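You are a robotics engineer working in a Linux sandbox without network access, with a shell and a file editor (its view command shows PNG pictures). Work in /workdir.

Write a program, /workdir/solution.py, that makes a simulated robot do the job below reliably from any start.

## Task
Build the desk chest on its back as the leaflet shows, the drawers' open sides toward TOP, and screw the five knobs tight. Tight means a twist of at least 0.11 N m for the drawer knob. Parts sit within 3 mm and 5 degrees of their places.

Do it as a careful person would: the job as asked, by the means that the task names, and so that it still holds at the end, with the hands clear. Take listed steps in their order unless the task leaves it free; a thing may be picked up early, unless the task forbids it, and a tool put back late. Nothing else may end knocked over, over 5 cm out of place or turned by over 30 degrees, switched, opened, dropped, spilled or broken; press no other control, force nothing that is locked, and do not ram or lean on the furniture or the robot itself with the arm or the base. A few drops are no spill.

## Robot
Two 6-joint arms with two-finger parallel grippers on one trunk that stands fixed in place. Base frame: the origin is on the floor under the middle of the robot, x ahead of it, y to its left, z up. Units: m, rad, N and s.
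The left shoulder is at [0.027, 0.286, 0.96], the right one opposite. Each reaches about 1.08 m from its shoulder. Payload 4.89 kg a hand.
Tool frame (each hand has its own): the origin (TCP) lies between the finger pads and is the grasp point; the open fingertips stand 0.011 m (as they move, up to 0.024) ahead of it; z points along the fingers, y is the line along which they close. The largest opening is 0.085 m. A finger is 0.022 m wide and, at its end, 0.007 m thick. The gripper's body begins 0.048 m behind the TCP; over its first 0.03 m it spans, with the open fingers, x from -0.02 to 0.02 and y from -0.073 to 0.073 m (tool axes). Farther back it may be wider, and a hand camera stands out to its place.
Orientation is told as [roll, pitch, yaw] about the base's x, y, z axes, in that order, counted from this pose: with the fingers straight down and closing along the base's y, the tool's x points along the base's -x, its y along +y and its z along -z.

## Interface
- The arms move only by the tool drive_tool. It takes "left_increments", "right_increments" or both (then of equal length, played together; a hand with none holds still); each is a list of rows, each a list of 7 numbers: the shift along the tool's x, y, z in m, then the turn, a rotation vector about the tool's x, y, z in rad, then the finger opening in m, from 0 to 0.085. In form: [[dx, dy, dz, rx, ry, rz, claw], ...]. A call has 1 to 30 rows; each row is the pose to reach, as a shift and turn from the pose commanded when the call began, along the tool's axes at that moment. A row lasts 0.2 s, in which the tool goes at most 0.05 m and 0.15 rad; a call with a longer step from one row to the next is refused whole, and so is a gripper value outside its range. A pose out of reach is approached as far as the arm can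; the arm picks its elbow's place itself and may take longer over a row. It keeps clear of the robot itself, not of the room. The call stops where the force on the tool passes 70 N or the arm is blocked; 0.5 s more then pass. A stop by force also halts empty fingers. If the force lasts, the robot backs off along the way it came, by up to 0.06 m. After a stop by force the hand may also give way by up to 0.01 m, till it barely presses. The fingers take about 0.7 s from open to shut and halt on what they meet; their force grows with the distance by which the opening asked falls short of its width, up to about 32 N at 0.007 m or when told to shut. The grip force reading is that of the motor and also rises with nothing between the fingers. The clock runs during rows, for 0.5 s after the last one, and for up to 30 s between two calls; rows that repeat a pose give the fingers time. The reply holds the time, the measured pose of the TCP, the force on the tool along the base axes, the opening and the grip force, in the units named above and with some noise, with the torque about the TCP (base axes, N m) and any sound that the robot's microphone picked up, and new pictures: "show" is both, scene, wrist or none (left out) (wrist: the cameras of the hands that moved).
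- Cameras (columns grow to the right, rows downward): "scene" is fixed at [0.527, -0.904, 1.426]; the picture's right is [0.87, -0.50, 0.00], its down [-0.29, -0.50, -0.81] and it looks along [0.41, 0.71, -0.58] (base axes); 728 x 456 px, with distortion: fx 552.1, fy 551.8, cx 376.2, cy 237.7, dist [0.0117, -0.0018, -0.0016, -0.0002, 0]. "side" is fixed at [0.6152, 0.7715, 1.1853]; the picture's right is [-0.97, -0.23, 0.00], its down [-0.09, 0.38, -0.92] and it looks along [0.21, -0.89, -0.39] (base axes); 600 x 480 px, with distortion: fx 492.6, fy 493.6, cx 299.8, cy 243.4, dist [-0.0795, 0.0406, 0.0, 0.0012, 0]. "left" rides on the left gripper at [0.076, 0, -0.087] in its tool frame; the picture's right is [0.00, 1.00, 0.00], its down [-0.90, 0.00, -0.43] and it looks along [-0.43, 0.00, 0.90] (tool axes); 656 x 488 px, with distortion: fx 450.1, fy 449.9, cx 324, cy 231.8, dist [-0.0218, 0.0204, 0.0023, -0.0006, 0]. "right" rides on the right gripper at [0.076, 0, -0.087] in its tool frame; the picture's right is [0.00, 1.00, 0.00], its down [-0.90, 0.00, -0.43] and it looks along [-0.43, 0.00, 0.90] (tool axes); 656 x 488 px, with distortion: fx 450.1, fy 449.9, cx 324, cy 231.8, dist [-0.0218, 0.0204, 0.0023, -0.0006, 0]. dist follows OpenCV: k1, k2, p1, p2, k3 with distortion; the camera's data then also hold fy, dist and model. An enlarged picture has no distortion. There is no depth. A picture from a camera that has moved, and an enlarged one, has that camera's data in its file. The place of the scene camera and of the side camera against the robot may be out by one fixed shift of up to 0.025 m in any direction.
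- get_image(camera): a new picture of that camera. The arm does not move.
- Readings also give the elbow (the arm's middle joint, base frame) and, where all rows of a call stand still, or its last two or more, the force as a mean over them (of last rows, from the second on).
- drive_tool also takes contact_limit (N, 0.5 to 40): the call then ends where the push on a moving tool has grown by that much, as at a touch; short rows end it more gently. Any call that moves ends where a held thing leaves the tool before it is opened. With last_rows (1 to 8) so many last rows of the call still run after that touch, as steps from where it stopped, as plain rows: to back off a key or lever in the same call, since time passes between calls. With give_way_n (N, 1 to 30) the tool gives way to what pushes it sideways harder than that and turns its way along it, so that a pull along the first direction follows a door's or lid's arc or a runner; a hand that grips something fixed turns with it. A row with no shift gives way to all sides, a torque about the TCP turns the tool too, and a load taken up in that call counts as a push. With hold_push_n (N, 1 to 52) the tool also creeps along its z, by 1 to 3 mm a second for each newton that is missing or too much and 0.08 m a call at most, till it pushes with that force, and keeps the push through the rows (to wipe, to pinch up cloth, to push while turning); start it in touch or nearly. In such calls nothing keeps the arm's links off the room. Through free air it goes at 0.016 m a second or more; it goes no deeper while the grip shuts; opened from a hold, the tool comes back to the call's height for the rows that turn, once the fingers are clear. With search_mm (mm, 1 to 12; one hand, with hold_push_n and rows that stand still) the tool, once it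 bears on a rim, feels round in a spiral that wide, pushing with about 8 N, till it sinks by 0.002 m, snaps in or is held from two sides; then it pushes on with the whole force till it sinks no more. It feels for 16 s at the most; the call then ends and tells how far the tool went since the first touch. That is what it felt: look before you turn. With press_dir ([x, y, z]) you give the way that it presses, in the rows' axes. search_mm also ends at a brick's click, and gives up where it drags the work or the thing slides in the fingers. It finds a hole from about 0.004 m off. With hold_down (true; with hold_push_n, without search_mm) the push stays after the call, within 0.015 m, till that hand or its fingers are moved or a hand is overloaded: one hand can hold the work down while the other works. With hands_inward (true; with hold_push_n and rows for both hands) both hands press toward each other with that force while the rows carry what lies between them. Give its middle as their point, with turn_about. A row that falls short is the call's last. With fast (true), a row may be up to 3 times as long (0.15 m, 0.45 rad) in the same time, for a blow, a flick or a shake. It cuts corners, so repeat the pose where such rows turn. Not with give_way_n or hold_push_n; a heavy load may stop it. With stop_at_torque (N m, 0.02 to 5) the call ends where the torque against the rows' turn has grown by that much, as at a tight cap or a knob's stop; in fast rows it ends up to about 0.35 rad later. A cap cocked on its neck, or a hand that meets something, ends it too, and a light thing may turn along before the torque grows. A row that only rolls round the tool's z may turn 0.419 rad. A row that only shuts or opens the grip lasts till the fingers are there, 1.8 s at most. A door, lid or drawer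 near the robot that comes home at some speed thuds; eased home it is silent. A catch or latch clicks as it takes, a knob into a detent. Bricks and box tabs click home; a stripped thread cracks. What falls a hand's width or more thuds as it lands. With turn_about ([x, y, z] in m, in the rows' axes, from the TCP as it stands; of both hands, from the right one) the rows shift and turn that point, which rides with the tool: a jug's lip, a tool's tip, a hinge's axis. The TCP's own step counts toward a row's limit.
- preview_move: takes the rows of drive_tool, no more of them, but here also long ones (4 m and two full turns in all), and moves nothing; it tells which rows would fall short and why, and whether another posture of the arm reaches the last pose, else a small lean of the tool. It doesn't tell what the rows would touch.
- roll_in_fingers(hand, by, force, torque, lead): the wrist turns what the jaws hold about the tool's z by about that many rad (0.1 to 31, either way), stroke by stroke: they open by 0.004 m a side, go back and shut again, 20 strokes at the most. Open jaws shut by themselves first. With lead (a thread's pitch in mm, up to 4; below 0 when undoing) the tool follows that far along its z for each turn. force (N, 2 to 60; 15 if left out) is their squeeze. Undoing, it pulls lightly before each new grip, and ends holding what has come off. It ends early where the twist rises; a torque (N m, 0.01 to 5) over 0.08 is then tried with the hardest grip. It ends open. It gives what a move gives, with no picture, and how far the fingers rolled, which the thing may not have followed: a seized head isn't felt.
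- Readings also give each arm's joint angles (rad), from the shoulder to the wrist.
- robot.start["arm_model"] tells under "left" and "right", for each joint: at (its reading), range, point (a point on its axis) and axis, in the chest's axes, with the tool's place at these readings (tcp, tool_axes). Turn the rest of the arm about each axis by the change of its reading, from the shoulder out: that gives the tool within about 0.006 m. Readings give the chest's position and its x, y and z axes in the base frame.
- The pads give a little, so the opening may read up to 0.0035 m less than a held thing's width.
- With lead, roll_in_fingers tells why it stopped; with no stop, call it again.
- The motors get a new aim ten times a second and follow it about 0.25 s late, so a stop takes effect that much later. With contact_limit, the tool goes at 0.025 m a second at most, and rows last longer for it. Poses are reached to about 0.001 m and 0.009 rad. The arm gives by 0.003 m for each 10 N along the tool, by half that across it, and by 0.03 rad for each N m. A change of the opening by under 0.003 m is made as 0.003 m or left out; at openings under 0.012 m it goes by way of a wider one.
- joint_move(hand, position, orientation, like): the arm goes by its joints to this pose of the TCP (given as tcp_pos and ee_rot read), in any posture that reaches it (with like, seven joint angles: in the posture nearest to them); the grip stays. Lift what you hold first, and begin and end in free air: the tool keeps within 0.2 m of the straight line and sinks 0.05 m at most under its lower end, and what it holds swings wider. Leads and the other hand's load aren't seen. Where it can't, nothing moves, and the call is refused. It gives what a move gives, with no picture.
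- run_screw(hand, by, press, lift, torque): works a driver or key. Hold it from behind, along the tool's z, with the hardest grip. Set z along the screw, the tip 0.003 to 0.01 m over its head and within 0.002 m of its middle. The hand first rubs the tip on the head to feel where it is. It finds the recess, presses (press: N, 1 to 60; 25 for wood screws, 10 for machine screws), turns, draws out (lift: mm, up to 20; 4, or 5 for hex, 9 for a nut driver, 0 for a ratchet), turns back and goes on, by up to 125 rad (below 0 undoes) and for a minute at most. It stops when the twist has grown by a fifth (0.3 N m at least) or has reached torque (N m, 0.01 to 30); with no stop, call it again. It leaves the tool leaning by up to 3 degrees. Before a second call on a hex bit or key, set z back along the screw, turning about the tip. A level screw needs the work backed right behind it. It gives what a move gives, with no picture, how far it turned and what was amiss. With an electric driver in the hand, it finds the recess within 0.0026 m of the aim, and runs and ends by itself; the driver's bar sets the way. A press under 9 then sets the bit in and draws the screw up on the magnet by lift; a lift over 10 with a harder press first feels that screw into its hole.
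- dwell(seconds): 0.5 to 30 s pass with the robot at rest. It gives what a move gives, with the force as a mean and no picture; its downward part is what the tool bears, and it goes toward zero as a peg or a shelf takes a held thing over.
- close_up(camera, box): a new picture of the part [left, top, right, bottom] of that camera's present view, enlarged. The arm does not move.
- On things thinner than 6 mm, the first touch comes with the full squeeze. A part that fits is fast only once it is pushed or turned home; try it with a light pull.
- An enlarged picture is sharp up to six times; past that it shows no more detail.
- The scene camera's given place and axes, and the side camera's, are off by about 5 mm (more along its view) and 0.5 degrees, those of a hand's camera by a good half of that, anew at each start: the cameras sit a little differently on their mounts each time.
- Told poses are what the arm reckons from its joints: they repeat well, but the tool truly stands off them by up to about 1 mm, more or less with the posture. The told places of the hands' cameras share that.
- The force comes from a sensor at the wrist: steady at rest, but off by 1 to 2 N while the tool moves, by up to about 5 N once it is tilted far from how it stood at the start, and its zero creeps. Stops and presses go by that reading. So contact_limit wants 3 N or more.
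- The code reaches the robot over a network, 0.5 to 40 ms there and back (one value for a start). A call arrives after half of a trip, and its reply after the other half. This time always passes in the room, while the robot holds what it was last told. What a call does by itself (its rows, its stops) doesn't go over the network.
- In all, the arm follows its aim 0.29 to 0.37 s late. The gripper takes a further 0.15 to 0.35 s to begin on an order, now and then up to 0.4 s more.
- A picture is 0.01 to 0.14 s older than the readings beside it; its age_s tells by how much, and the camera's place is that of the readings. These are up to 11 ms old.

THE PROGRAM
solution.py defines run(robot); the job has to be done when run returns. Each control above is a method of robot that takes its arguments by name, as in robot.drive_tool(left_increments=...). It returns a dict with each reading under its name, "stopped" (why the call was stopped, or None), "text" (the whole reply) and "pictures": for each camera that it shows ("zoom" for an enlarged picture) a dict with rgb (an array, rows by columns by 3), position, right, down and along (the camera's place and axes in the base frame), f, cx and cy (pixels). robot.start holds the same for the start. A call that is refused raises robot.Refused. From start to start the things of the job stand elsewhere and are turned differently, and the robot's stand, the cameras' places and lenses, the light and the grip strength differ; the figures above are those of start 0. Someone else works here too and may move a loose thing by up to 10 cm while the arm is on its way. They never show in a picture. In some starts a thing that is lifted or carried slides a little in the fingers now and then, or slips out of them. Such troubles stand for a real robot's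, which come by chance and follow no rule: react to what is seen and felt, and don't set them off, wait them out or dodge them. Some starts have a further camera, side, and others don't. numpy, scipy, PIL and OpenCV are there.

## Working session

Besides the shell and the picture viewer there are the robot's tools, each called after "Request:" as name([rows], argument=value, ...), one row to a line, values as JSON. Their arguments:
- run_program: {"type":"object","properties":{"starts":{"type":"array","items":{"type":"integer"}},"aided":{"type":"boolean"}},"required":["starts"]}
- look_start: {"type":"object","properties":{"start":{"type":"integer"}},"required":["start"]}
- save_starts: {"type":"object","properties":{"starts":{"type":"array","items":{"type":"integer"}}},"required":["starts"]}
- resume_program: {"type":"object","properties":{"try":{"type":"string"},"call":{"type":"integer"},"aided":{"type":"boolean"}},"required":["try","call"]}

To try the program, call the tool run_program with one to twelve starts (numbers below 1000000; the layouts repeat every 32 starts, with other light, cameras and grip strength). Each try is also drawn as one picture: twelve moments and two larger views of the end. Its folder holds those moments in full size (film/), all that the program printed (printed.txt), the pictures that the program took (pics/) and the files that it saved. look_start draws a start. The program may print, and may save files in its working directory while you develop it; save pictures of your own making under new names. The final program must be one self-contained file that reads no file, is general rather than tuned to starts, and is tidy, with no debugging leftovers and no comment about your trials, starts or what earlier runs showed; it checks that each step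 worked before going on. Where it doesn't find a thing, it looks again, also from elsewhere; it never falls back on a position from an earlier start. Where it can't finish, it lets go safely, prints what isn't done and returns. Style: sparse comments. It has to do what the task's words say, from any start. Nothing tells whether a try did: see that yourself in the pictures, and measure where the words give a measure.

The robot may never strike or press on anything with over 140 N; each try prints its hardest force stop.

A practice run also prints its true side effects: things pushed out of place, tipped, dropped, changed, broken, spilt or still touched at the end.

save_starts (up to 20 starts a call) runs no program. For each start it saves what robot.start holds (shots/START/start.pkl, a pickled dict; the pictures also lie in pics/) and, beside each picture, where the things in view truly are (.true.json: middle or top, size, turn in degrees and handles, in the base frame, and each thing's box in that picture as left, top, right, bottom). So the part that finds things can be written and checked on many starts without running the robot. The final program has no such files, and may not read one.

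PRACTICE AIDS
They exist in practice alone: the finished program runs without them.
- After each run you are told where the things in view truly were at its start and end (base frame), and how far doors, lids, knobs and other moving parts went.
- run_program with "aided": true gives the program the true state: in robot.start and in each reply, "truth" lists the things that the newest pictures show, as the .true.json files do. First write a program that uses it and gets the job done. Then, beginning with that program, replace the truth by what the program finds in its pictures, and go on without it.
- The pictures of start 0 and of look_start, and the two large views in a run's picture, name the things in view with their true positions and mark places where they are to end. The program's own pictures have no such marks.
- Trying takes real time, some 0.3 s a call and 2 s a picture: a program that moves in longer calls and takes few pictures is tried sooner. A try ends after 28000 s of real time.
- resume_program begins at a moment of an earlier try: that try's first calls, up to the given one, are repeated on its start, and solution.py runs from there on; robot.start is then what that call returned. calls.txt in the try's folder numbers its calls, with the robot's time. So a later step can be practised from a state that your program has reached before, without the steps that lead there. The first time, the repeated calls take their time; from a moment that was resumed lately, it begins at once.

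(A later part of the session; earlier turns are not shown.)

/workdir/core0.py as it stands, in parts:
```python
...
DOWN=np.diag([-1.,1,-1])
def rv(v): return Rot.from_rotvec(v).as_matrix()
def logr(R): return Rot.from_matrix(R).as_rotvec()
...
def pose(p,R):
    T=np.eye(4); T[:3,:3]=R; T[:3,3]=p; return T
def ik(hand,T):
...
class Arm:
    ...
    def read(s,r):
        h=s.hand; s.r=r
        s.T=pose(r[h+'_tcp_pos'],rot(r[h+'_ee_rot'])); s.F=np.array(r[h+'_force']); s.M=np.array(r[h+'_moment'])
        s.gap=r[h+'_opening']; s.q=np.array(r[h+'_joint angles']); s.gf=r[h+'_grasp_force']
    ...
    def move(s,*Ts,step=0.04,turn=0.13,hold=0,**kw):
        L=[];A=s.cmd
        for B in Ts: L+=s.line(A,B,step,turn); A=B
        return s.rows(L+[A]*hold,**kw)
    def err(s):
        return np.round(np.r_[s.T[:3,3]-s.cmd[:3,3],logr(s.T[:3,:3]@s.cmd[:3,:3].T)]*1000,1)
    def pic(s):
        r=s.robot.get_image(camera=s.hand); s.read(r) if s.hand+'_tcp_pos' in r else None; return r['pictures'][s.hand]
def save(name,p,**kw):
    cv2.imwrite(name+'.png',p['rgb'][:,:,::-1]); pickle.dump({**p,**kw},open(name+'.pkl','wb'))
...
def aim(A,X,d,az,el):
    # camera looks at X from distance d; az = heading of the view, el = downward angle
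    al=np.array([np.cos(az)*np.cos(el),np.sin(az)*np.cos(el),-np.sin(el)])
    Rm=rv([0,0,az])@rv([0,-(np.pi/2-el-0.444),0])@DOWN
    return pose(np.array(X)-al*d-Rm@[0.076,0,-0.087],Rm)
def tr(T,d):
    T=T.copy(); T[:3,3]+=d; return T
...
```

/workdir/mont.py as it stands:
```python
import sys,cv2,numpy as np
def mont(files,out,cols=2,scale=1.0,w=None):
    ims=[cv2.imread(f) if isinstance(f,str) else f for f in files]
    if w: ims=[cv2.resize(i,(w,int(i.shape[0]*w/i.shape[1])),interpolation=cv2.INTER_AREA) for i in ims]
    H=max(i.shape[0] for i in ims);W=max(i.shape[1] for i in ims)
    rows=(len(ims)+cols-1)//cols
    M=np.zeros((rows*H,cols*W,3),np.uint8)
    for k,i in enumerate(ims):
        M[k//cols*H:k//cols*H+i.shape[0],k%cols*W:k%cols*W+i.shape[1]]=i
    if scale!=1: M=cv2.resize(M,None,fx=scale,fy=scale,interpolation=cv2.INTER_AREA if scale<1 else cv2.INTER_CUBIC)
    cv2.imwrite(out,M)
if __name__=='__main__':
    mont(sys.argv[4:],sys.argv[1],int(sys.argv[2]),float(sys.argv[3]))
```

View /workdir/tmp/m.png

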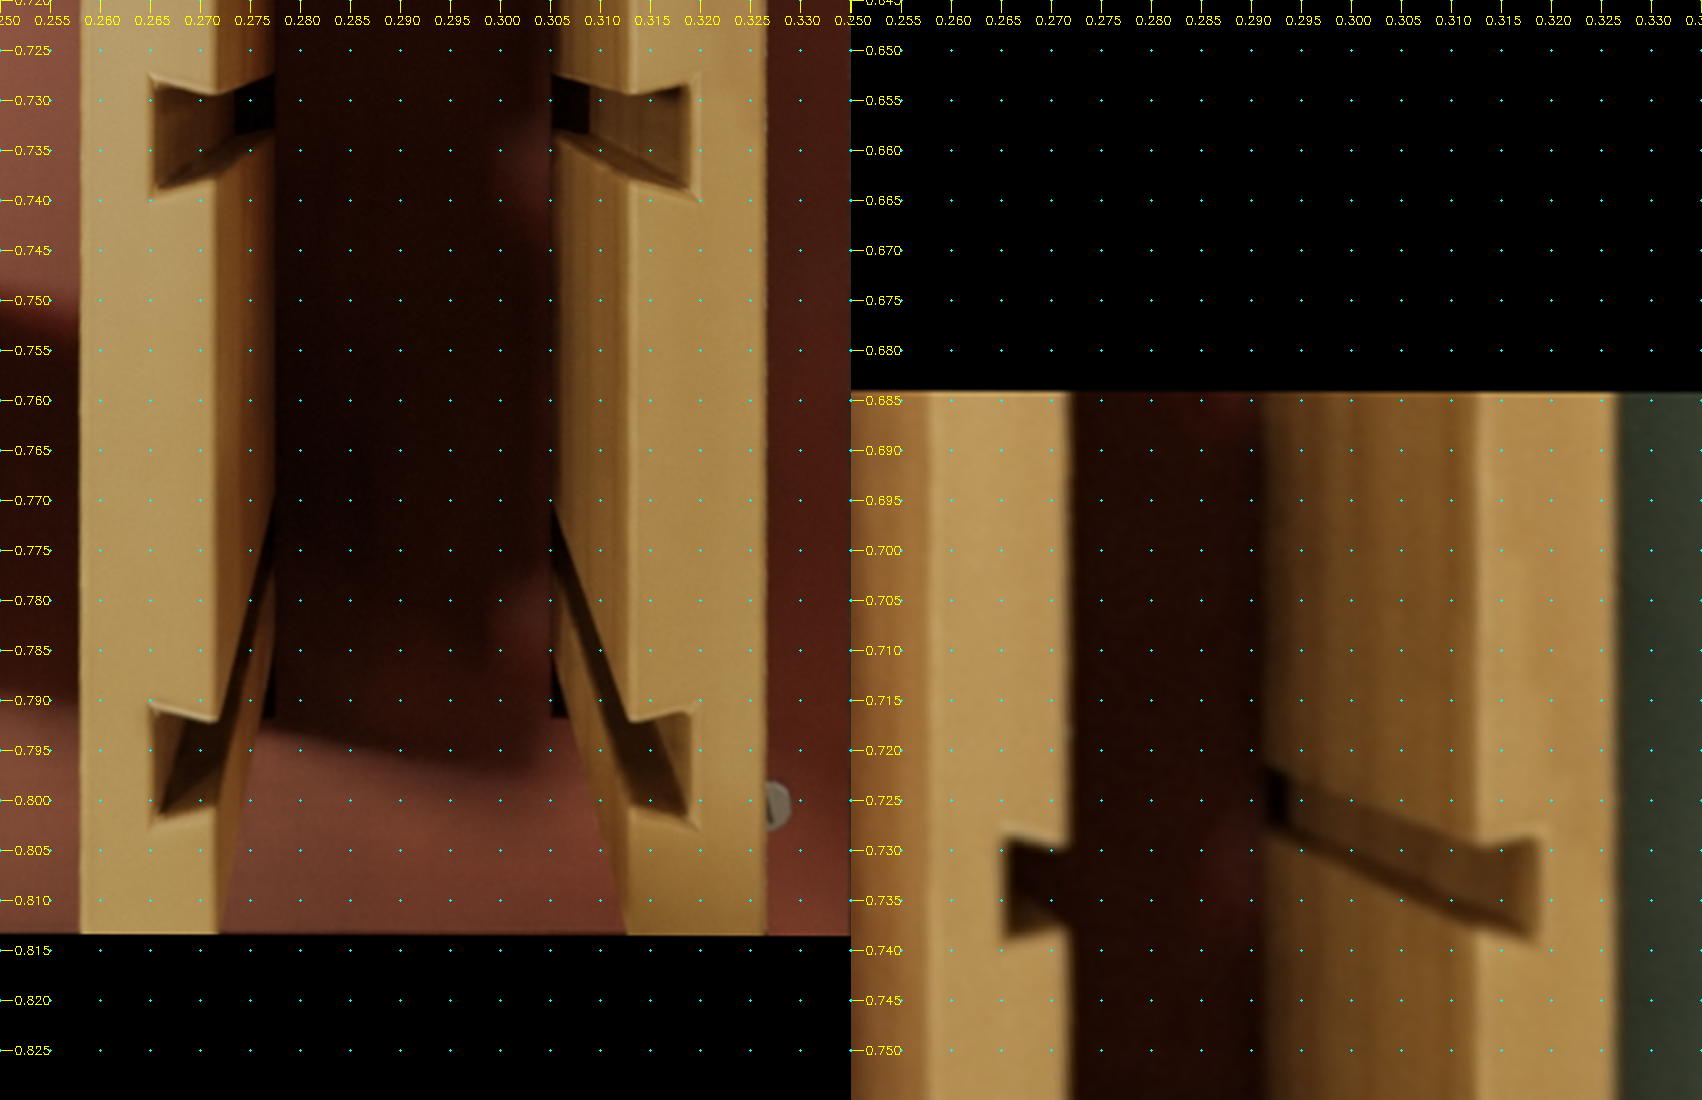

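```bash
cd /workdir; cat > reach.py <<'E'
exec(open('/workdir/core0.py').read())
def R_(kind,hand,t):
    if kind=='x': return rv([0,-t,0])@DOWN
    s=1 if hand=='left' else -1
    return rv([-s*t,0,0])@rv([0,0,s*np.pi/2])@DOWN
parts={'sideL':('x',(-0.109,0.42),(0,0.1235)),'sideR':('x',(-0.109,0.365),(0,-0.1235)),
'floor':('y',(0.011,0.32),(0.057,0)),'shelf':('y',(0.111,0.32),(-0.006,0)),'top':('y',(0.061,0.32),(-0.069,0)),
'div0':('x',(-0.064,0.206),(0.0255,0)),'divR':('x',(-0.064,0.206),(-0.0375,-0.0405)),'footR':('x',(-0.159,0.225),(0.087,-0.1235)),'footL':('x',(-0.159,0.295),(0.087,0.1235))}
ts=[0,0.2,0.4,0.6,0.8,1.0]
for o in [(0.899,-0.1),(0.899,-0.05),(0.849,-0.1),(0.849,-0.05),(0.849,0.05)]:
    print('station',o)
    for n,(k,a,b) in parts.items():
        line='%6s'%n
        for h in('left','right'):
            for nm,c,zs in(('pick',a,(0.828,0.86)),('put',b,(0.83,0.93 if n[:4]!='side' else 0.86))):
                line+=' |%s %s'%(h[0],nm)+''.join('%5d'%(1000*min(ik(h,pose([o[0]+c[0],o[1]+c[1],z],R_(k,h,t)))[1] for z in zs)) for t in ts)
        print(line)
E
python3 reach.py
```

```text
station (0.899, -0.1)
 sideL |l pick  176  227  273  311  336  344 |l put  -13   31   71  104  125  132 |r pick -124  -89  -58  -34  -18  -16 |r put  -34    9   48   80  100  107
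 sideR |l pick  167  217  262  299  323  331 |l put -142 -103  -68  -40  -22  -18 |r pick  -86  -50  -17    7   23   26 |r put   52  101  145  181  205  214
 floor |l pick   41   51   60   67   71   72 |l put -134 -108  -84  -63  -44  -31 |r pick -149 -119  -91  -68  -50  -41 |r put  -51  -34  -18   -4    7   16
 shelf |l pick  -56  -46  -38  -32  -28  -27 |l put  -81  -54  -29   -5   13   28 |r pick -230 -202 -177 -155 -138 -130 |r put    6   24   41   56   69   79
   top |l pick   -7    2   11   17   21   22 |l put  -29   -1   25   50   71   86 |r pick -189 -160 -134 -111  -94  -85 |r put   63   82  100  116  130  141
  div0 |l pick   77  124  166  200  222  228 |l put -107  -63  -24    9   33   41 |r pick  -22   19   55   85  103  108 |r put  -22   25   69  107  134  145
  divR |l pick   77  124  166  200  222  228 |l put  -77  -35    2   34   58   65 |r pick  -22   19   55   85  103  108 |r put   48   97  142  181  209  220
 footR |l pick  172  218  261  295  316  321 |l put -224 -182 -145 -113  -91  -83 |r pick   42   82  116  144  161  164 |r put  -46    3   49   88  117  129
 footL |l pick  196  245  289  325  348  354 |l put -106  -59  -16   19   45   55 |r pick   -2   34   67   93  110  112 |r put -125  -79  -37   -2   23   32
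station (0.899, -0.05)
 sideL |l pick  181  232  279  317  343  352 |l put    6   52   94  127  149  156 |r pick -160 -127  -97  -73  -58  -56 |r put  -58  -15   22   52   72   78
 sideR |l pick  175  226  272  310  335  343 |l put -112  -72  -36   -7   10   15 |r pick -121  -86  -55  -30  -14  -12 |r put   39   87  131  166  189  197
 floor |l pick   51   58   64   69   70   67 |l put -110  -87  -64  -44  -27  -14 |r pick -179 -148 -119  -95  -76  -68 |r put  -68  -49  -31  -15   -1    9
 shelf |l pick  -47  -40  -34  -30  -29  -31 |l put  -56  -31   -7   13   32   46 |r pick -258 -229 -203 -180 -162 -154 |r put  -12    8   27   44   60   71
   top |l pick    2    9   15   19   20   18 |l put   -2   23   48   71   91  106 |r pick -218 -188 -161 -137 -119 -111 |r put   43   65   85  104  121  133
  div0 |l pick   95  143  185  220  243  250 |l put  -83  -38    2   37   62   70 |r pick  -50  -10   24   52   70   74 |r put  -40    6   49   86  112  122
  divR |l pick   95  143  185  220  243  250 |l put  -50   -6   32   65   89   97 |r pick  -50  -10   24   52   70   74 |r put   31   79  123  160  188  198
 footR |l pick  190  238  281  317  339  345 |l put -197 -154 -115  -83  -60  -51 |r pick   10   48   81  108  125  127 |r put  -57   -8   36   75  103  115
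 footL |l pick  210  260  305  342  366  373 |l put  -87  -39    3   40   67   78 |r pick  -36    0   30   55   71   73 |r put -147 -102  -61  -27   -2    6
station (0.849, -0.1)
 sideL |l pick  225  276  323  361  386  394 |l put   31   76  116  148  168  174 |r pick  -90  -56  -26   -3   11   13 |r put    9   52   91  122  143  148
 sideR |l pick  215  265  311  348  372  379 |l put -103  -64  -30   -3   13   17 |r pick  -50  -15   15   40   55   57 |r put  100  149  193  230  253  262
 floor |l pick   89  100  110  117  122  122 |l put  -92  -65  -40  -17    1   15 |r pick -109  -78  -50  -25   -6    2 |r put   -5   12   28   43   56   66
 shelf |l pick   -7    2   11   17   21   22 |l put  -39  -11   14   38   59   74 |r pick -189 -160 -134 -111  -94  -85 |r put   51   70   88  104  118  128
   top |l pick   41   51   60   67   71   72 |l put   10   40   68   94  116  132 |r pick -149 -119  -91  -68  -50  -41 |r put  108  128  147  164  179  191
  div0 |l pick  123  170  211  245  267  272 |l put  -65  -22   16   49   73   81 |r pick   18   59   95  123  142  145 |r put   23   71  115  152  180  190
  divR |l pick  123  170  211  245  267  272 |l put  -37    3   41   72   95  102 |r pick   18   59   95  123  142  145 |r put   94  143  188  227  255  265
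 footR |l pick  217  263  305  339  360  364 |l put -184 -143 -106  -75  -53  -45 |r pick   80  119  152  179  196  197 |r put    1   51   97  136  166  178
 footL |l pick  243  292  336  372  395  400 |l put  -61  -14   28   63   90   99 |r pick   33   69  101  126  142  143 |r put  -81  -35    6   41   66   75
station (0.849, -0.05)
 sideL |l pick  230  282  329  368  394  402 |l put   52   98  139  172  194  200 |r pick -127  -95  -66  -43  -29  -27 |r put  -16   26   63   93  113  118
 sideR |l pick  224  275  322  360  385  393 |l put  -72  -32    2   30   48   52 |r pick  -86  -52  -22    0   16   17 |r put   87  135  178  213  237  244
 floor |l pick   99  108  114  118  120  117 |l put  -67  -42  -19    1   19   33 |r pick -141 -109  -79  -53  -34  -25 |r put  -23   -3   15   32   47   59
 shelf |l pick    2    9   15   19   20   18 |l put  -13   12   36   59   78   93 |r pick -218 -188 -161 -137 -119 -111 |r put   32   53   73   92  108  121
   top |l pick   51   58   64   69   70   67 |l put   38   65   92  116  137  153 |r pick -179 -148 -119  -95  -76  -68 |r put   87  110  131  151  169  183
  div0 |l pick  142  189  232  267  289  296 |l put  -40    4   44   78  103  112 |r pick  -11   27   62   90  107  110 |r put    4   51   94  130  157  166
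  divR |l pick  142  189  232  267  289  296 |l put   -9   33   72  105  128  136 |r pick  -11   27   62   90  107  110 |r put   76  124  167  205  232  242
 footR |l pick  236  284  328  363  385  390 |l put -155 -113  -75  -43  -20  -12 |r pick   47   84  116  142  158  159 |r put  -10   38   84  122  151  162
 footL |l pick  258  308  353  391  415  420 |l put  -42    5   49   85  113  123 |r pick   -1   32   63   87  102  103 |r put -104  -59  -19   14   39   48
station (0.849, 0.05)
 sideL |l pick  230  282  329  369  396  405 |l put   87  135  178  213  237  244 |r pick -204 -174 -148 -127 -113 -112 |r put  -72  -32    2   30   48   52
 sideR |l pick  232  284  331  371  398  406 |l put  -16   26   63   93  113  118 |r pick -161 -130 -102  -80  -66  -65 |r put   52   98  139  172  194  200
 floor |l pick  112  114  114  111  106   97 |l put  -23   -3   15   32   47   59 |r pick -209 -174 -142 -115  -95  -87 |r put  -67  -42  -19    1   19   33
 shelf |l pick   12   14   14   13    8    0 |l put   32   53   73   92  108  121 |r pick -282 -249 -219 -194 -175 -167 |r put  -13   12   36   59   78   93
   top |l pick   62   64   64   62   57   48 |l put   87  110  131  151  169  183 |r pick -245 -211 -180 -154 -135 -127 |r put   38   65   92  116  137  153
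  div0 |l pick  170  219  264  301  326  333 |l put    4   51   94  130  157  166 |r pick  -76  -40   -7   17   34   36 |r put  -40    4   44   78  103  112
  divR |l pick  170  219  264  301  326  333 |l put   41   87  128  164  189  198 |r pick  -76  -40   -7   17   34   36 |r put   32   77  118  153  178  187
 footR |l pick  265  316  362  400  425  431 |l put -104  -59  -19   14   39   48 |r pick  -23   10   39   63   78   79 |r put  -42    5   49   85  113  123
 footL |l pick  277  329  376  416  442  449 |l put  -10   38   84  122  151  162 |r pick  -76  -44  -16    5   19   20 |r put -155 -113  -75  -43  -20  -12
```

```bash
cd /workdir; cat >> core0.py <<'E'
def log(A,tag):
    t=A.r['text']; extra=[l for l in t.split('\n') if not l.startswith(('left_','right_','chest','time','left joints','right joints'))]
    print(tag,'t%.0f'%A.r['time'],np.round(A.T[:3,3],4),'e',A.err()[:3],'F',A.F,'M',A.M,'g',A.gap,' | '.join(extra)[:150].replace('the force on the tool changed by as much as was asked; the commanded pose now lies on the row',''))
def R_(kind,hand,t):
    if kind=='x': return rv([0,-t,0])@DOWN
    s=1 if hand=='left' else -1
    return rv([-s*t,0,0])@rv([0,0,s*np.pi/2])@DOWN
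np.set_printoptions(suppress=True,linewidth=200)
E
cat > exp.py <<'E'
def run(robot):
    L,R=Arm(robot,'left'),Arm(robot,'right')
    R.move(aim(R,[0.85,-0.15,0.83],0.45,1.2,0.6))
    def part(A,name,src,dst,Rm,op):
        G=pose([*src,0.827],Rm)
        A.move(tr(A.cmd,[0,0,max(0,0.95-A.cmd[2,3])]),tr(G,[0,0,0.11]),claw=op); A.move(G,step=0.02,hold=1)
        A.move(G,claw=0.0); log(A,name+' shut')
        A.move(tr(G,[0,0,0.03]),tr(G,[0,0,0.105]),step=0.02)
        P=pose([*dst,0.827+0.006],Rm)
        A.move(tr(P,[0,0,0.1]),tr(P,[0,0,0.09]),hold=2); log(A,'over')
        save(name+'_over',A.pic(),T=A.T); save(name+'_overR',(R if A is L else L).pic())
        A.move(tr(P,[0,0,0.07]),step=0.002,contact_limit=6); log(A,'enter')
        if not A.r['stopped']:
            A.move(tr(P,[0,0,-0.006]),step=0.005,contact_limit=10); log(A,'slide')
        A.move(A.cmd,hold=3); log(A,'rest')
        if A.T[2,3]>P[2,3]+0.01:
            A.move(tr(A.cmd,[0,0,-0.01]),hold=3,step=0.002); log(A,'more')
            save(name+'_stuck',(R if A is L else L).pic()); return False
        A.move(A.cmd,claw=op); A.move(tr(A.cmd,[0,0,0.10])); return True
    ok=part(L,'top',(0.91,0.22),(0.780,-0.1),R_('y','left',0.3),0.034)
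    ok=ok and part(L,'floor',(0.86,0.26),(0.906,-0.06),R_('y','left',0.8),0.034)
    ok=ok and part(L,'shelf',(0.96,0.22),(0.843,-0.1),R_('y','left',0.6),0.034)
    ok=ok and part(L,'d0',(0.785,0.21),(0.8745,-0.1),R_('x','left',0.5),0.03)
    ok=ok and part(L,'d1',(0.785,0.158),(0.8115,-0.1405),R_('x','left',0.4),0.03)
    ok=ok and part(L,'d2',(0.785,0.106),(0.8115,-0.0595),R_('x','left',0.3),0.03)
    ok=ok and part(L,'f0',(0.69,0.195),(0.936,0.0235),R_('x','left',0.45),0.045)
    save('end',R.pic())
E
cat core0.py exp.py > solution.py
```

```text
(no output)
```

Request:
resume_program(try="007_start1", call=41)

```text
start 1: the program ran to its end; ended at 106 s after 25 calls; force stops 0; side effects: wc shelf2 is still touched; picture: runs/008_start1/film.png
truly, at the start (base frame, m): chest side middle [0.739, 0.32, 0.789], turned 90.0 degrees; chest side middle [0.739, 0.265, 0.789], turned -90.0 degrees; chest top middle [0.91, 0.22, 0.787], turned -90.0 degrees; chest shelf middle [0.96, 0.22, 0.787], turned -90.0 degrees; chest floor middle [0.86, 0.22, 0.787], turned -90.0 degrees; drawer divider middle [0.785, 0.21, 0.786], turned -90.0 degrees; drawer divider middle [0.785, 0.158, 0.786], turned -90.0 degrees; drawer divider middle [0.785, 0.106, 0.786], turned -90.0 degrees; chest foot middle [0.69, 0.195, 0.787], turned -90.0 degrees; chest foot middle [0.69, 0.125, 0.787], turned -90.0 degrees; small drawer middle [0.693, -0.07, 0.787], turned 165.0 degrees; small drawer middle [0.651, -0.451, 0.787], turned -63.0 degrees; small drawer middle [0.858, -0.515, 0.787], turned 99.0 degrees; wide drawer middle [0.92, -0.416, 0.787], turned 11.0 degrees; wide drawer middle [1.019, -0.565, 0.787], turned 165.0 degrees; drawer knob middle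 [0.71, -0.202, 0.751], turned -125.0 degrees
truly, at the end (base frame, m): chest side middle [0.849, 0.024, 0.79], turned 90.0 degrees; chest side middle [0.849, -0.223, 0.79], turned -90.0 degrees; chest top middle [0.781, -0.099, 0.792], turned -90.0 degrees; chest shelf middle [0.96, 0.22, 0.787], turned -90.0 degrees; chest floor middle [0.906, -0.099, 0.87], turned -90.0 degrees; drawer divider middle [0.785, 0.21, 0.786], turned -90.0 degrees; drawer divider middle [0.785, 0.158, 0.786], turned -90.0 degrees; drawer divider middle [0.785, 0.106, 0.786], turned -90.0 degrees; chest foot middle [0.69, 0.195, 0.787], turned -90.0 degrees; chest foot middle [0.69, 0.125, 0.787], turned -90.0 degrees; small drawer middle [0.693, -0.07, 0.787], turned 165.0 degrees; small drawer middle [0.651, -0.451, 0.787], turned -63.0 degrees; small drawer middle [0.858, -0.515, 0.787], turned 99.0 degrees; wide drawer middle [0.92, -0.416, 0.787], turned 11.0 degrees; wide drawer middle [1.019, -0.565, 0.787], turned 165.0 degrees; drawer knob middle [0.71, -0.202, 0.751], turned -125.0 degrees
top shut t72 [0.9095 0.22   0.827 ] e [-0.5  0.   0. ] F [0.7 0.7 1.2] M [-0.05  0.1   0.  ] g 0.0121 
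over t77 [ 0.7801 -0.0998  0.9223] e [ 0.1  0.2 -0.7] F [ 0.4  1.2 -2. ] M [-0.2   0.06 -0.01] g 0.0121 
enter t80 [ 0.7806 -0.0999  0.9026] e [ 0.6  0.1 -0.4] F [ 1.5  0.7 -1.5] M [-0.12  0.07  0.02] g 0.0121 
slide t84 [ 0.781  -0.0997  0.8327] e [0. 0. 0.] F [1.5 1.6 1.4] M [-0.37  0.04  0.04] g 0.0121 stopped in row 16 (left hand): 's line, as far along as t
rest t86 [ 0.7809 -0.0996  0.8328] e [-0.1  0.1  0.1] F [ 3.3 -0.5  0.6] M [-0.26  0.02  0.04] g 0.0121 
floor shut t95 [0.859  0.2597 0.829 ] e [-1.  -0.3  2. ] F [0.5 2.6 0.4] M [-0.31 -0.09  0.05] g 0.0121 
over t100 [ 0.9047 -0.0605  0.9232] e [-1.3 -0.5  0.2] F [ 0.1  2.4 -2.5] M [-0.31 -0.01 -0.04] g 0.0121 
enter t102 [ 0.9059 -0.0602  0.9169] e [0. 0. 0.] F [ 0.7  1.7 -2.1] M [-0.12 -0.07  0.09] g 0.0121 stopped in row 6 (left hand): 's line, as far along as th
rest t104 [ 0.9055 -0.0602  0.918 ] e [-0.4  0.   1.1] F [ 0.9  2.8 -2.6] M [-0.29 -0.09  0.1 ] g 0.0121 
more t106 [ 0.9055 -0.0609  0.9138] e [-0.4 -0.7  6.9] F [ 2.4 -0.2  8.4] M [-0.16 -0.21  0.07] g 0.0121
```

```bash
cd /workdir; d=runs/008_start1; python3 mont.py tmp/m.png 2 1 $d/{top_over,floor_over,floor_overR,floor_stuck}.png
```

```text
(no output)
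```

View /workdir/tmp/m.png

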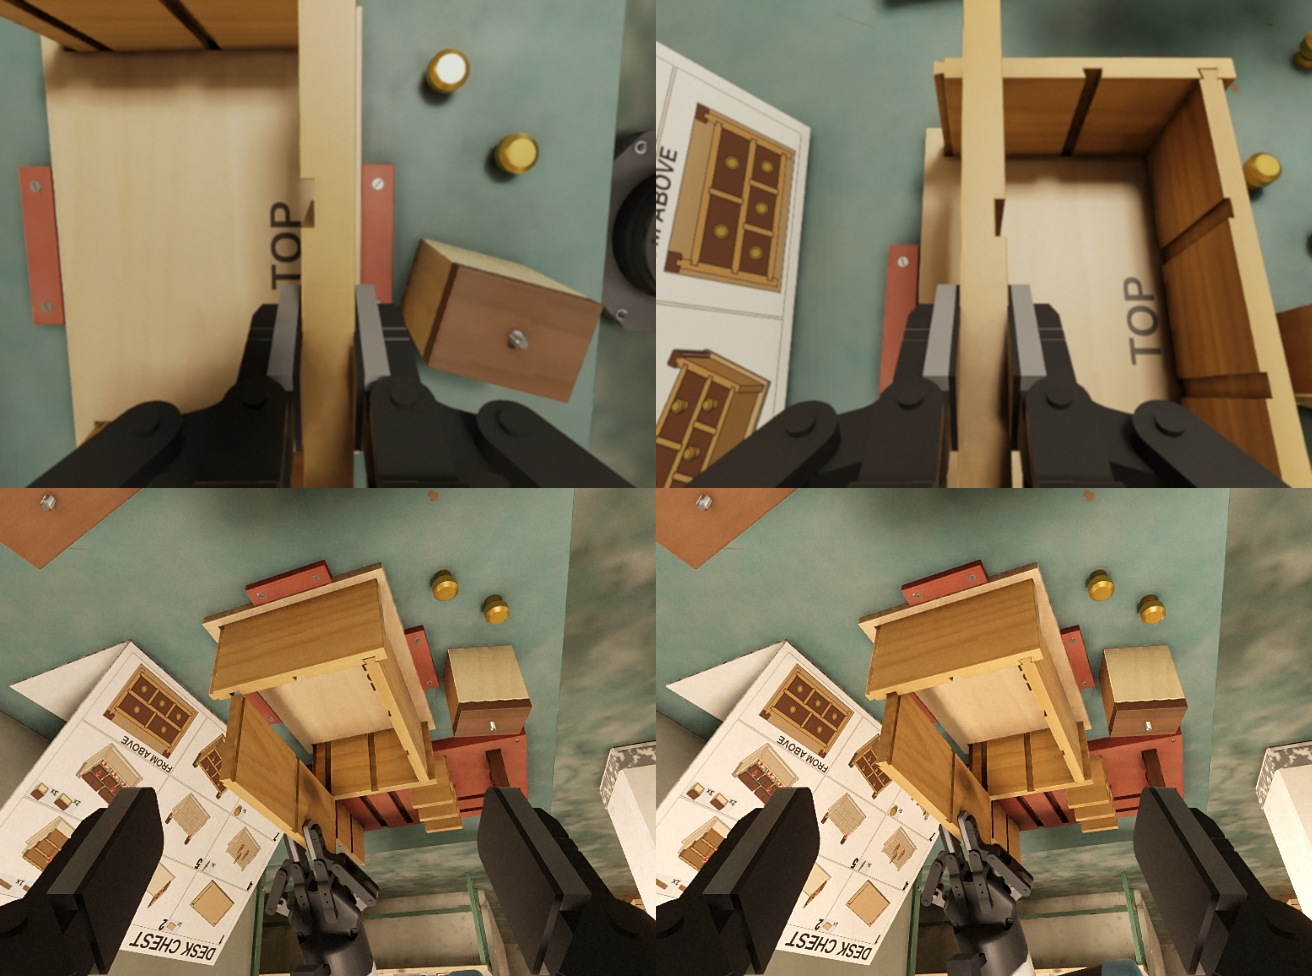

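```bash
cd /workdir; cat > exp.py <<'E'
def run(robot):
    L,R=Arm(robot,'left'),Arm(robot,'right')
    f=open('log.txt','w')
    T0=pose([0.80,-0.06,0.95],R_('y','left',0.3))
    L.move(tr(L.cmd,[0,0,0.03]),T0,hold=2)
    def e(): return np.round(np.r_[L.T[:3,3]-T0[:3,3],logr(L.T[:3,:3]@T0[:3,:3].T)]*1000,1)
    for ax in (0,1,5):
        for k in [1,2,3,4,5,6,5,4,3,2,1,0]:
            v=np.zeros(6); v[ax]=k*(0.00025 if ax<3 else 0.0015)
            L.move(pose(T0[:3,3]+v[:3],rv(v[3:])@T0[:3,:3])); print(ax,k,e(),L.q,file=f)
    robot.dwell(seconds=3); L.move(L.cmd); print('dwell',e(),file=f)
    # is the seated side fast?
    G=pose([0.80,0.0235,0.83],R_('x','left',0.0))
    L.move(tr(G,[0,0,0.1]),claw=0.034); L.move(G); L.move(G,claw=0); log(L,'shut')
    for d in ([0,0.002,0],[0,0.004,0],[0,0,0],[0,0,0.003],[0,0,0]):
        L.move(tr(G,d),hold=2); log(L,str(d))
    # twist: press at the side's end
    for a in (0.01,0.02,0.04,0.06,0.08,0):
        L.move(pose(G[:3,3],rv([0,a,0])@G[:3,:3]),hold=2); log(L,'tw %.2f'%a); print(L.err())
    f.close()
E
cat core0.py exp.py > solution.py
```

```text
(no output)
```

Request:
resume_program(try="007_start1", call=41)

```text
start 1: the program ran to its end; ended at 126 s after 53 calls; force stops 0; side effects: wc side0 is still touched; picture: runs/009_start1/film.png
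truly, at the start (base frame, m): chest side middle [0.739, 0.32, 0.789], turned 90.0 degrees; chest side middle [0.739, 0.265, 0.789], turned -90.0 degrees; chest top middle [0.91, 0.22, 0.787], turned -90.0 degrees; chest shelf middle [0.96, 0.22, 0.787], turned -90.0 degrees; chest floor middle [0.86, 0.22, 0.787], turned -90.0 degrees; drawer divider middle [0.785, 0.21, 0.786], turned -90.0 degrees; drawer divider middle [0.785, 0.158, 0.786], turned -90.0 degrees; drawer divider middle [0.785, 0.106, 0.786], turned -90.0 degrees; chest foot middle [0.69, 0.195, 0.787], turned -90.0 degrees; chest foot middle [0.69, 0.125, 0.787], turned -90.0 degrees; small drawer middle [0.693, -0.07, 0.787], turned 165.0 degrees; small drawer middle [0.651, -0.451, 0.787], turned -63.0 degrees; small drawer middle [0.858, -0.515, 0.787], turned 99.0 degrees; wide drawer middle [0.92, -0.416, 0.787], turned 11.0 degrees; wide drawer middle [1.019, -0.565, 0.787], turned 165.0 degrees; drawer knob middle [0.71, -0.202, 0.751], turned -125.0 degrees
truly, at the end (base frame, m): chest side middle [0.848, 0.024, 0.793], turned 90.0 degrees; chest side middle [0.849, -0.223, 0.79], turned -90.0 degrees; chest top middle [0.91, 0.22, 0.787], turned -90.0 degrees; chest shelf middle [0.96, 0.22, 0.787], turned -90.0 degrees; chest floor middle [0.86, 0.22, 0.787], turned -90.0 degrees; drawer divider middle [0.785, 0.21, 0.786], turned -90.0 degrees; drawer divider middle [0.785, 0.158, 0.786], turned -90.0 degrees; drawer divider middle [0.785, 0.106, 0.786], turned -90.0 degrees; chest foot middle [0.69, 0.195, 0.787], turned -90.0 degrees; chest foot middle [0.69, 0.125, 0.787], turned -90.0 degrees; small drawer middle [0.693, -0.07, 0.787], turned 165.0 degrees; small drawer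 middle [0.651, -0.451, 0.787], turned -63.0 degrees; small drawer middle [0.858, -0.515, 0.787], turned 99.0 degrees; wide drawer middle [0.92, -0.416, 0.787], turned 11.0 degrees; wide drawer middle [1.019, -0.565, 0.787], turned 165.0 degrees; drawer knob middle [0.71, -0.202, 0.751], turned -125.0 degrees
shut t111 [0.8001 0.0237 0.8297] e [ 0.1  0.2 -0.3] F [1.  0.1 0.9] M [-0.05  0.07  0.04] g 0.0141 
[0, 0.002, 0] t112 [0.7996 0.0251 0.83  ] e [-0.4 -0.4  0. ] F [ 1.3 -2.3  0.6] M [-0.04  0.15  0.02] g 0.0141 
[0, 0.004, 0] t114 [0.7998 0.0261 0.8297] e [-0.2 -1.4 -0.3] F [ 2.4 -5.2  1.2] M [-0.39  0.11  0.03] g 0.0141 
[0, 0, 0] t115 [0.8002 0.0242 0.8298] e [ 0.2  0.7 -0.2] F [0.8 1.6 1. ] M [0.03 0.01 0.02] g 0.0141 
[0, 0, 0.003] t116 [0.7996 0.0237 0.8321] e [-0.4  0.2 -0.9] F [ 0.   0.1 -0.3] M [0.07 0.05 0.04] g 0.0141 
[0, 0, 0] t118 [0.7996 0.024  0.8301] e [-0.4  0.5  0.1] F [ 0.6  0.1 -1. ] M [0.01 0.1  0.01] g 0.0141 
tw 0.01 t119 [0.7996 0.024  0.8301] e [-0.4  0.5  0.1] F [ 0.9  0.2 -1. ] M [-0.02  0.16  0.01] g 0.0141 
[-0.4  0.5  0.1  2.  -7.  -0. ]
tw 0.02 t120 [0.8    0.0239 0.8303] e [0.  0.4 0.3] F [0.1 0.4 2.1] M [-0.02 -0.1   0.  ] g 0.0141 
[ 0.   0.4  0.3  0.  -8.   0. ]
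tw 0.04 t122 [0.8002 0.0238 0.8305] e [0.2 0.3 0.5] F [3.6 0.  1.7] M [ 0.06 -0.3   0.  ] g 0.0141 
[  0.2   0.3   0.5   0.  -12.    1. ]
tw 0.06 t123 [0.8005 0.0236 0.8303] e [0.5 0.1 0.3] F [ 4.4 -0.7  1.2] M [ 0.02 -0.28  0.  ] g 0.0141 
[  0.5   0.1   0.3   2.  -13.    1.9]
tw 0.08 t124 [0.8011 0.0238 0.83  ] e [1.1 0.3 0. ] F [4.4 0.7 0.7] M [-0.07 -0.35  0.03] g 0.0141 
[ 1.1  0.3  0.   0.  -8.   2. ]
tw 0.00 t126 [0.7985 0.0239 0.8308] e [-1.5  0.4  0.8] F [-0.8  0.1  2.1] M [0.   0.48 0.01] g 0.0141 
[-1.5  0.4  0.8 -2.  12.   1. ]
```

```bash
cd /workdir; cat runs/009_start1/log.txt
```

```text
0 1 [ 0.1  0.4 -0.3  2.   1.9 -3.4] [0.346 0.949 0.    0.714 1.765 1.29  1.927]
0 2 [ 0.1  0.4 -0.3  2.   1.9 -3.4] [0.346 0.949 0.    0.714 1.765 1.29  1.927]
0 3 [ 0.1  0.4 -0.3  2.   1.9 -3.4] [0.346 0.949 0.    0.714 1.765 1.29  1.927]
0 4 [ 0.8 -0.5 -0.3  2.   1.9 -3.4] [0.346 0.953 0.    0.707 1.761 1.29  1.927]
0 5 [ 0.8 -0.4 -0.4  2.   1.9 -3.4] [0.346 0.953 0.    0.709 1.761 1.29  1.927]
0 6 [ 1.3  0.6 -0.3  2.   1.9 -3.4] [0.344 0.953 0.    0.707 1.759 1.29  1.925]
0 5 [ 1.2  0.5 -0.3  2.   1.9 -3.4] [0.344 0.953 0.    0.707 1.759 1.29  1.925]
0 4 [ 1.3  0.5 -0.3  2.   1.9 -3.4] [0.344 0.953 0.    0.707 1.759 1.29  1.925]
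0 3 [ 0.6 -0.6 -0.6  2.   1.9 -3.4] [0.346 0.953 0.    0.709 1.761 1.29  1.927]
0 2 [-0.1  0.5 -0.7  2.   1.9 -3.4] [0.346 0.949 0.    0.716 1.765 1.29  1.927]
0 1 [-0.1  0.5 -0.5  2.   1.9 -3.4] [0.346 0.949 0.    0.716 1.765 1.29  1.927]
0 0 [-0.1  0.5 -0.5  2.   1.9 -3.4] [0.346 0.949 0.    0.716 1.765 1.29  1.927]
1 1 [-0.1  0.5 -0.5  2.   1.9 -3.4] [0.346 0.949 0.    0.716 1.765 1.29  1.927]
1 2 [-0.1  0.5 -0.5  2.   1.9 -3.4] [0.346 0.949 0.    0.716 1.765 1.29  1.927]
1 3 [-0.1  0.5 -0.5  2.   1.9 -3.4] [0.346 0.949 0.    0.716 1.765 1.29  1.927]
1 4 [-0.1  0.5 -0.5  2.   1.9 -3.4] [0.346 0.949 0.    0.716 1.765 1.29  1.927]
1 5 [-0.3  1.7 -0.4  2.   1.9 -3.4] [0.344 0.946 0.    0.721 1.766 1.29  1.925]
1 6 [-0.3  1.7 -0.4  2.   1.9 -3.4] [0.344 0.946 0.    0.721 1.766 1.29  1.925]
1 5 [-0.3  1.7 -0.4  2.   1.9 -3.4] [0.344 0.946 0.    0.721 1.766 1.29  1.925]
1 4 [-0.3  1.7 -0.4  2.   1.9 -3.4] [0.344 0.946 0.    0.721 1.766 1.29  1.925]
1 3 [-0.4  0.6 -0.6  3.   2.9 -4.7] [0.346 0.948 0.    0.717 1.765 1.29  1.925]
1 2 [-0.3  0.8 -0.4  2.   1.9 -4.4] [0.344 0.948 0.    0.717 1.765 1.29  1.925]
1 1 [-0.3  0.8 -0.4  2.   1.9 -4.4] [0.344 0.948 0.    0.717 1.765 1.29  1.925]
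1 0 [-0.3  0.8 -0.4  2.   1.9 -4.4] [0.344 0.948 0.    0.717 1.765 1.29  1.925]
5 1 [-0.3  0.8 -0.4  1.   1.9  4.6] [0.346 0.946 0.    0.721 1.77  1.292 1.934]
5 2 [-0.3  0.8 -0.4  1.   1.9  4.6] [0.346 0.946 0.    0.721 1.77  1.29  1.936]
5 3 [-0.3  0.8 -0.4  1.   1.9  4.6] [0.346 0.946 0.    0.721 1.77  1.292 1.936]
5 4 [-0.3  0.8 -0.4  1.   1.9  4.6] [0.346 0.946 0.    0.721 1.77  1.292 1.936]
5 5 [-0.3  0.8 -0.4  1.   1.9  4.6] [0.346 0.946 0.    0.721 1.77  1.292 1.936]
5 6 [-0.3  0.8 -0.4  1.   1.9  4.6] [0.346 0.946 0.    0.721 1.77  1.29  1.936]
5 5 [-0.3  0.8 -0.4  1.   1.9  4.6] [0.346 0.946 0.    0.721 1.77  1.29  1.936]
5 4 [-0.3  0.8 -0.4  1.   1.9  4.6] [0.346 0.946 0.    0.721 1.77  1.29  1.936]
5 3 [-0.3  0.8 -0.4  1.   1.9  4.6] [0.346 0.946 0.    0.721 1.77  1.29  1.936]
5 2 [-0.3  0.8 -0.4  1.   1.9  4.6] [0.346 0.946 0.    0.721 1.77  1.292 1.936]
5 1 [-0.3  0.8 -0.4  1.   1.9  4.6] [0.346 0.946 0.    0.721 1.77  1.292 1.936]
5 0 [-0.3  0.8 -0.4  1.   1.9  4.6] [0.346 0.946 0.    0.721 1.77  1.29  1.936]
dwell [-0.3  0.8 -0.4  1.   1.9  4.6]
```

```bash
cd /workdir; cat > exp.py <<'E'
def run(robot):
    L,R=Arm(robot,'left'),Arm(robot,'right')
    f=open('log.txt','w')
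    A=L; Rm=R_('y','left',0.3)
    G=pose([0.91,0.22,0.827],Rm)
    A.move(tr(A.cmd,[0,0,max(0,0.95-A.cmd[2,3])]),tr(G,[0,0,0.11]),claw=0.034); A.move(G,step=0.02,hold=1)
    A.move(G,claw=0.0); H=np.linalg.inv(A.T)@pose([0.91,0.22,0.744],np.eye(3))
    A.move(tr(G,[0,0,0.03]),tr(G,[0,0,0.105]),step=0.02)
    P=pose([0.781,-0.0995,0.835],np.eye(3))@np.linalg.inv(H)
    def e():
        B=A.T@H; return np.round(np.r_[(B@[0,0.12,0,1])[:3]-[0.781,0.0205,0.835],(B@[0,-0.12,0,1])[:3]-[0.781,-0.2195,0.835]]*1000,1)
    A.move(tr(P,[0,0,0.012]))
    for ax in (0,1):
      for k in (0,0.5,-0.5,1,-1,1.5,-1.5,2,-2,2.5,-2.5):
        d=np.zeros(3); d[ax]=k*0.001
        A.move(tr(P,d+[0,0,0.006]),tr(P,d+[0,0,0.0015]),step=0.003); e0=e(); F0=A.F; M0=A.M
        A.move(tr(P,d+[0,0,-0.004]),step=0.001,hold=2); print(ax,k,e0,e(),np.round(A.F-F0,1),np.round(A.M-M0,2),file=f)
        A.move(tr(P,d+[0,0,0.006]),step=0.003)
    save('end',A.pic())
    f.close()
E
cat core0.py exp.py > solution.py
```

```text
(no output)
```

Request:
resume_program(try="007_start1", call=41)

```text
start 1: the program ran to its end; ended at 191 s after 72 calls; force stops 0; side effects: wc shelf0 is still touched; picture: runs/010_start1/film.png
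truly, at the start (base frame, m): chest side middle [0.739, 0.32, 0.789], turned 90.0 degrees; chest side middle [0.739, 0.265, 0.789], turned -90.0 degrees; chest top middle [0.91, 0.22, 0.787], turned -90.0 degrees; chest shelf middle [0.96, 0.22, 0.787], turned -90.0 degrees; chest floor middle [0.86, 0.22, 0.787], turned -90.0 degrees; drawer divider middle [0.785, 0.21, 0.786], turned -90.0 degrees; drawer divider middle [0.785, 0.158, 0.786], turned -90.0 degrees; drawer divider middle [0.785, 0.106, 0.786], turned -90.0 degrees; chest foot middle [0.69, 0.195, 0.787], turned -90.0 degrees; chest foot middle [0.69, 0.125, 0.787], turned -90.0 degrees; small drawer middle [0.693, -0.07, 0.787], turned 165.0 degrees; small drawer middle [0.651, -0.451, 0.787], turned -63.0 degrees; small drawer middle [0.858, -0.515, 0.787], turned 99.0 degrees; wide drawer middle [0.92, -0.416, 0.787], turned 11.0 degrees; wide drawer middle [1.019, -0.565, 0.787], turned 165.0 degrees; drawer knob middle [0.71, -0.202, 0.751], turned -125.0 degrees
truly, at the end (base frame, m): chest side middle [0.849, 0.023, 0.79], turned 90.0 degrees; chest side middle [0.849, -0.224, 0.79], turned -90.0 degrees; chest top middle [0.781, -0.104, 0.881], turned -90.0 degrees; chest shelf middle [0.96, 0.22, 0.787], turned -90.0 degrees; chest floor middle [0.86, 0.22, 0.787], turned -90.0 degrees; drawer divider middle [0.785, 0.21, 0.786], turned -90.0 degrees; drawer divider middle [0.785, 0.158, 0.786], turned -90.0 degrees; drawer divider middle [0.785, 0.106, 0.786], turned -90.0 degrees; chest foot middle [0.69, 0.195, 0.787], turned -90.0 degrees; chest foot middle [0.69, 0.125, 0.787], turned -90.0 degrees; small drawer middle [0.693, -0.07, 0.787], turned 165.0 degrees; small drawer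 middle [0.651, -0.451, 0.787], turned -63.0 degrees; small drawer middle [0.858, -0.515, 0.787], turned 99.0 degrees; wide drawer middle [0.92, -0.416, 0.787], turned 11.0 degrees; wide drawer middle [1.019, -0.565, 0.787], turned 165.0 degrees; drawer knob middle [0.71, -0.202, 0.751], turned -125.0 degrees
```

```bash
cd /workdir; cat runs/010_start1/log.txt
```

```text
0 0 [0.1 0.1 1.1 0.1 0.1 1.1] [ 0.2 -0.2 -4.   0.2 -0.2 -4. ] [ 0.5 -0.1 -0.3] [-0.02  0.07 -0.02]
0 0.5 [0.  0.1 1.6 0.  0.1 1.6] [ 0.3 -0.1 -4.2  0.3 -0.1 -4.2] [0.1 0.4 0. ] [-0.08  0.    0.01]
0 -0.5 [-0.2 -0.   1.4 -0.2 -0.   1.4] [-0.2 -0.3 -4.1 -0.2 -0.3 -4.1] [-0.8  0.   0.3] [-0.03 -0.16  0.07]
0 1 [ 0.9 -0.   1.   0.9 -0.   1. ] [ 0.9 -0.  -4.7  0.9 -0.  -4.7] [0.1 0.8 0.4] [-0.1   0.03 -0.01]
0 -1 [-1.  -0.   1.2 -1.  -0.   1.2] [-0.  -0.4 -4.2 -0.3 -0.4 -4.2] [ 0.9 -0.4  0.6] [ 0.09 -0.21  0.03]
0 1.5 [ 1.1 -0.6  0.6  1.1 -0.6  0.6] [ 0.9 -0.8 -4.5  0.9 -0.8 -4.5] [-0.1  0.5  0.1] [-0.06  0.08 -0.04]
0 -1.5 [-1.4 -0.7  0.5 -1.4 -0.7  0.5] [ 0.2 -0.2 -2.5  0.3 -0.2 -2.7] [2.  0.5 4.5] [-0.09 -0.17  0.02]
0 2 [ 1.8 -0.4  0.6  1.8 -0.4  0.6] [ 1.2 -1.1 -4.6  1.5 -1.1 -4.6] [-1.6  1.   0. ] [-0.1  0.1  0. ]
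0 -2 [-1.8 -0.8  1.1 -1.8 -0.8  1.1] [-1.8 -1.2 -0.4 -1.8 -1.2  0.4] [-0.4 -0.4  8.6] [0.28 0.17 0.  ]
0 2.5 [ 2.3 -0.9  1.   2.3 -0.9  1. ] [ 1.8 -1.  -5.   2.1 -1.  -5. ] [-0.7 -0.5  0. ] [0.09 0.06 0.05]
0 -2.5 [-2.2 -1.2  0.5 -2.2 -1.2  0.5] [-2.7 -1.1 -0.4 -2.7 -1.1  0.4] [-1.   0.7  9. ] [0.09 0.1  0.  ]
1 0 [-0.1 -1.3  0.4 -0.1 -1.3  0.4] [-0.1 -1.1 -5.1  0.  -1.1 -5.1] [ 1.1 -0.5 -0.1] [ 0.08 -0.02 -0.01]
1 0.5 [-0.5 -0.8  0.5 -0.5 -0.8  0.5] [-0.2 -0.7 -5.  -0.2 -0.7 -5. ] [-0.4 -0.4  0.4] [ 0.06 -0.06  0.01]
1 -0.5 [-0.6 -1.7  0.3 -0.6 -1.7  0.3] [-0.1 -1.9 -5.   0.  -1.9 -5. ] [1.  0.1 0.2] [ 0.04  0.05 -0.04]
1 1 [ 0.  -0.5  0.1  0.  -0.5  0.1] [ 0.  -0.5 -5.2  0.  -0.5 -5.2] [ 0.  -0.1  0.1] [ 0.   -0.04  0.01]
1 -1 [ 0.2 -2.5  0.2  0.2 -2.5  0.2] [ 0.2 -2.7 -5.3  0.2 -2.7 -5.3] [0.4 0.4 0.2] [-0.02  0.05  0.  ]
1 1.5 [ 0.  -0.1  0.1  0.  -0.1  0.1] [ 0.3 -0.4 -5.4  0.3 -0.4 -5.4] [-0.2 -0.1  0.4] [ 0.01 -0.02 -0.01]
1 -1.5 [-0.2 -3.6 -0.2 -0.2 -3.6  0.2] [ 0.6 -3.7 -2.4 -0.4 -3.7 -1.2] [-0.4 -0.3  5.2] [-0.02  0.08 -0.07]
1 2 [-0.1  0.2  0.1 -0.1  0.2  0.1] [ 0.1 -0.2 -5.3  0.1 -0.2 -5.3] [-0.2  0.2 -0.3] [-0.06 -0.06  0.03]
1 -2 [ 0.  -4.1 -0.2  0.  -4.1  0.2] [ 0.2 -4.6 -1.9 -0.  -4.6 -0.3] [-0.9  0.1  8.2] [-0.08  0.01 -0.05]
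1 2.5 [-0.1  0.4 -0.1 -0.1  0.4 -0.1] [ 0.4 -0.  -5.6  0.4 -0.  -5.6] [ 0.4 -0.5  0. ] [ 0.03 -0.03  0.03]
1 -2.5 [ 0.1 -4.7 -0.4  0.1 -4.7  0. ] [ 0.4 -5.1 -1.7  0.5 -5.1 -0.1] [-0.7  0.1  7.8] [-0.15  0.06  0.  ]
```

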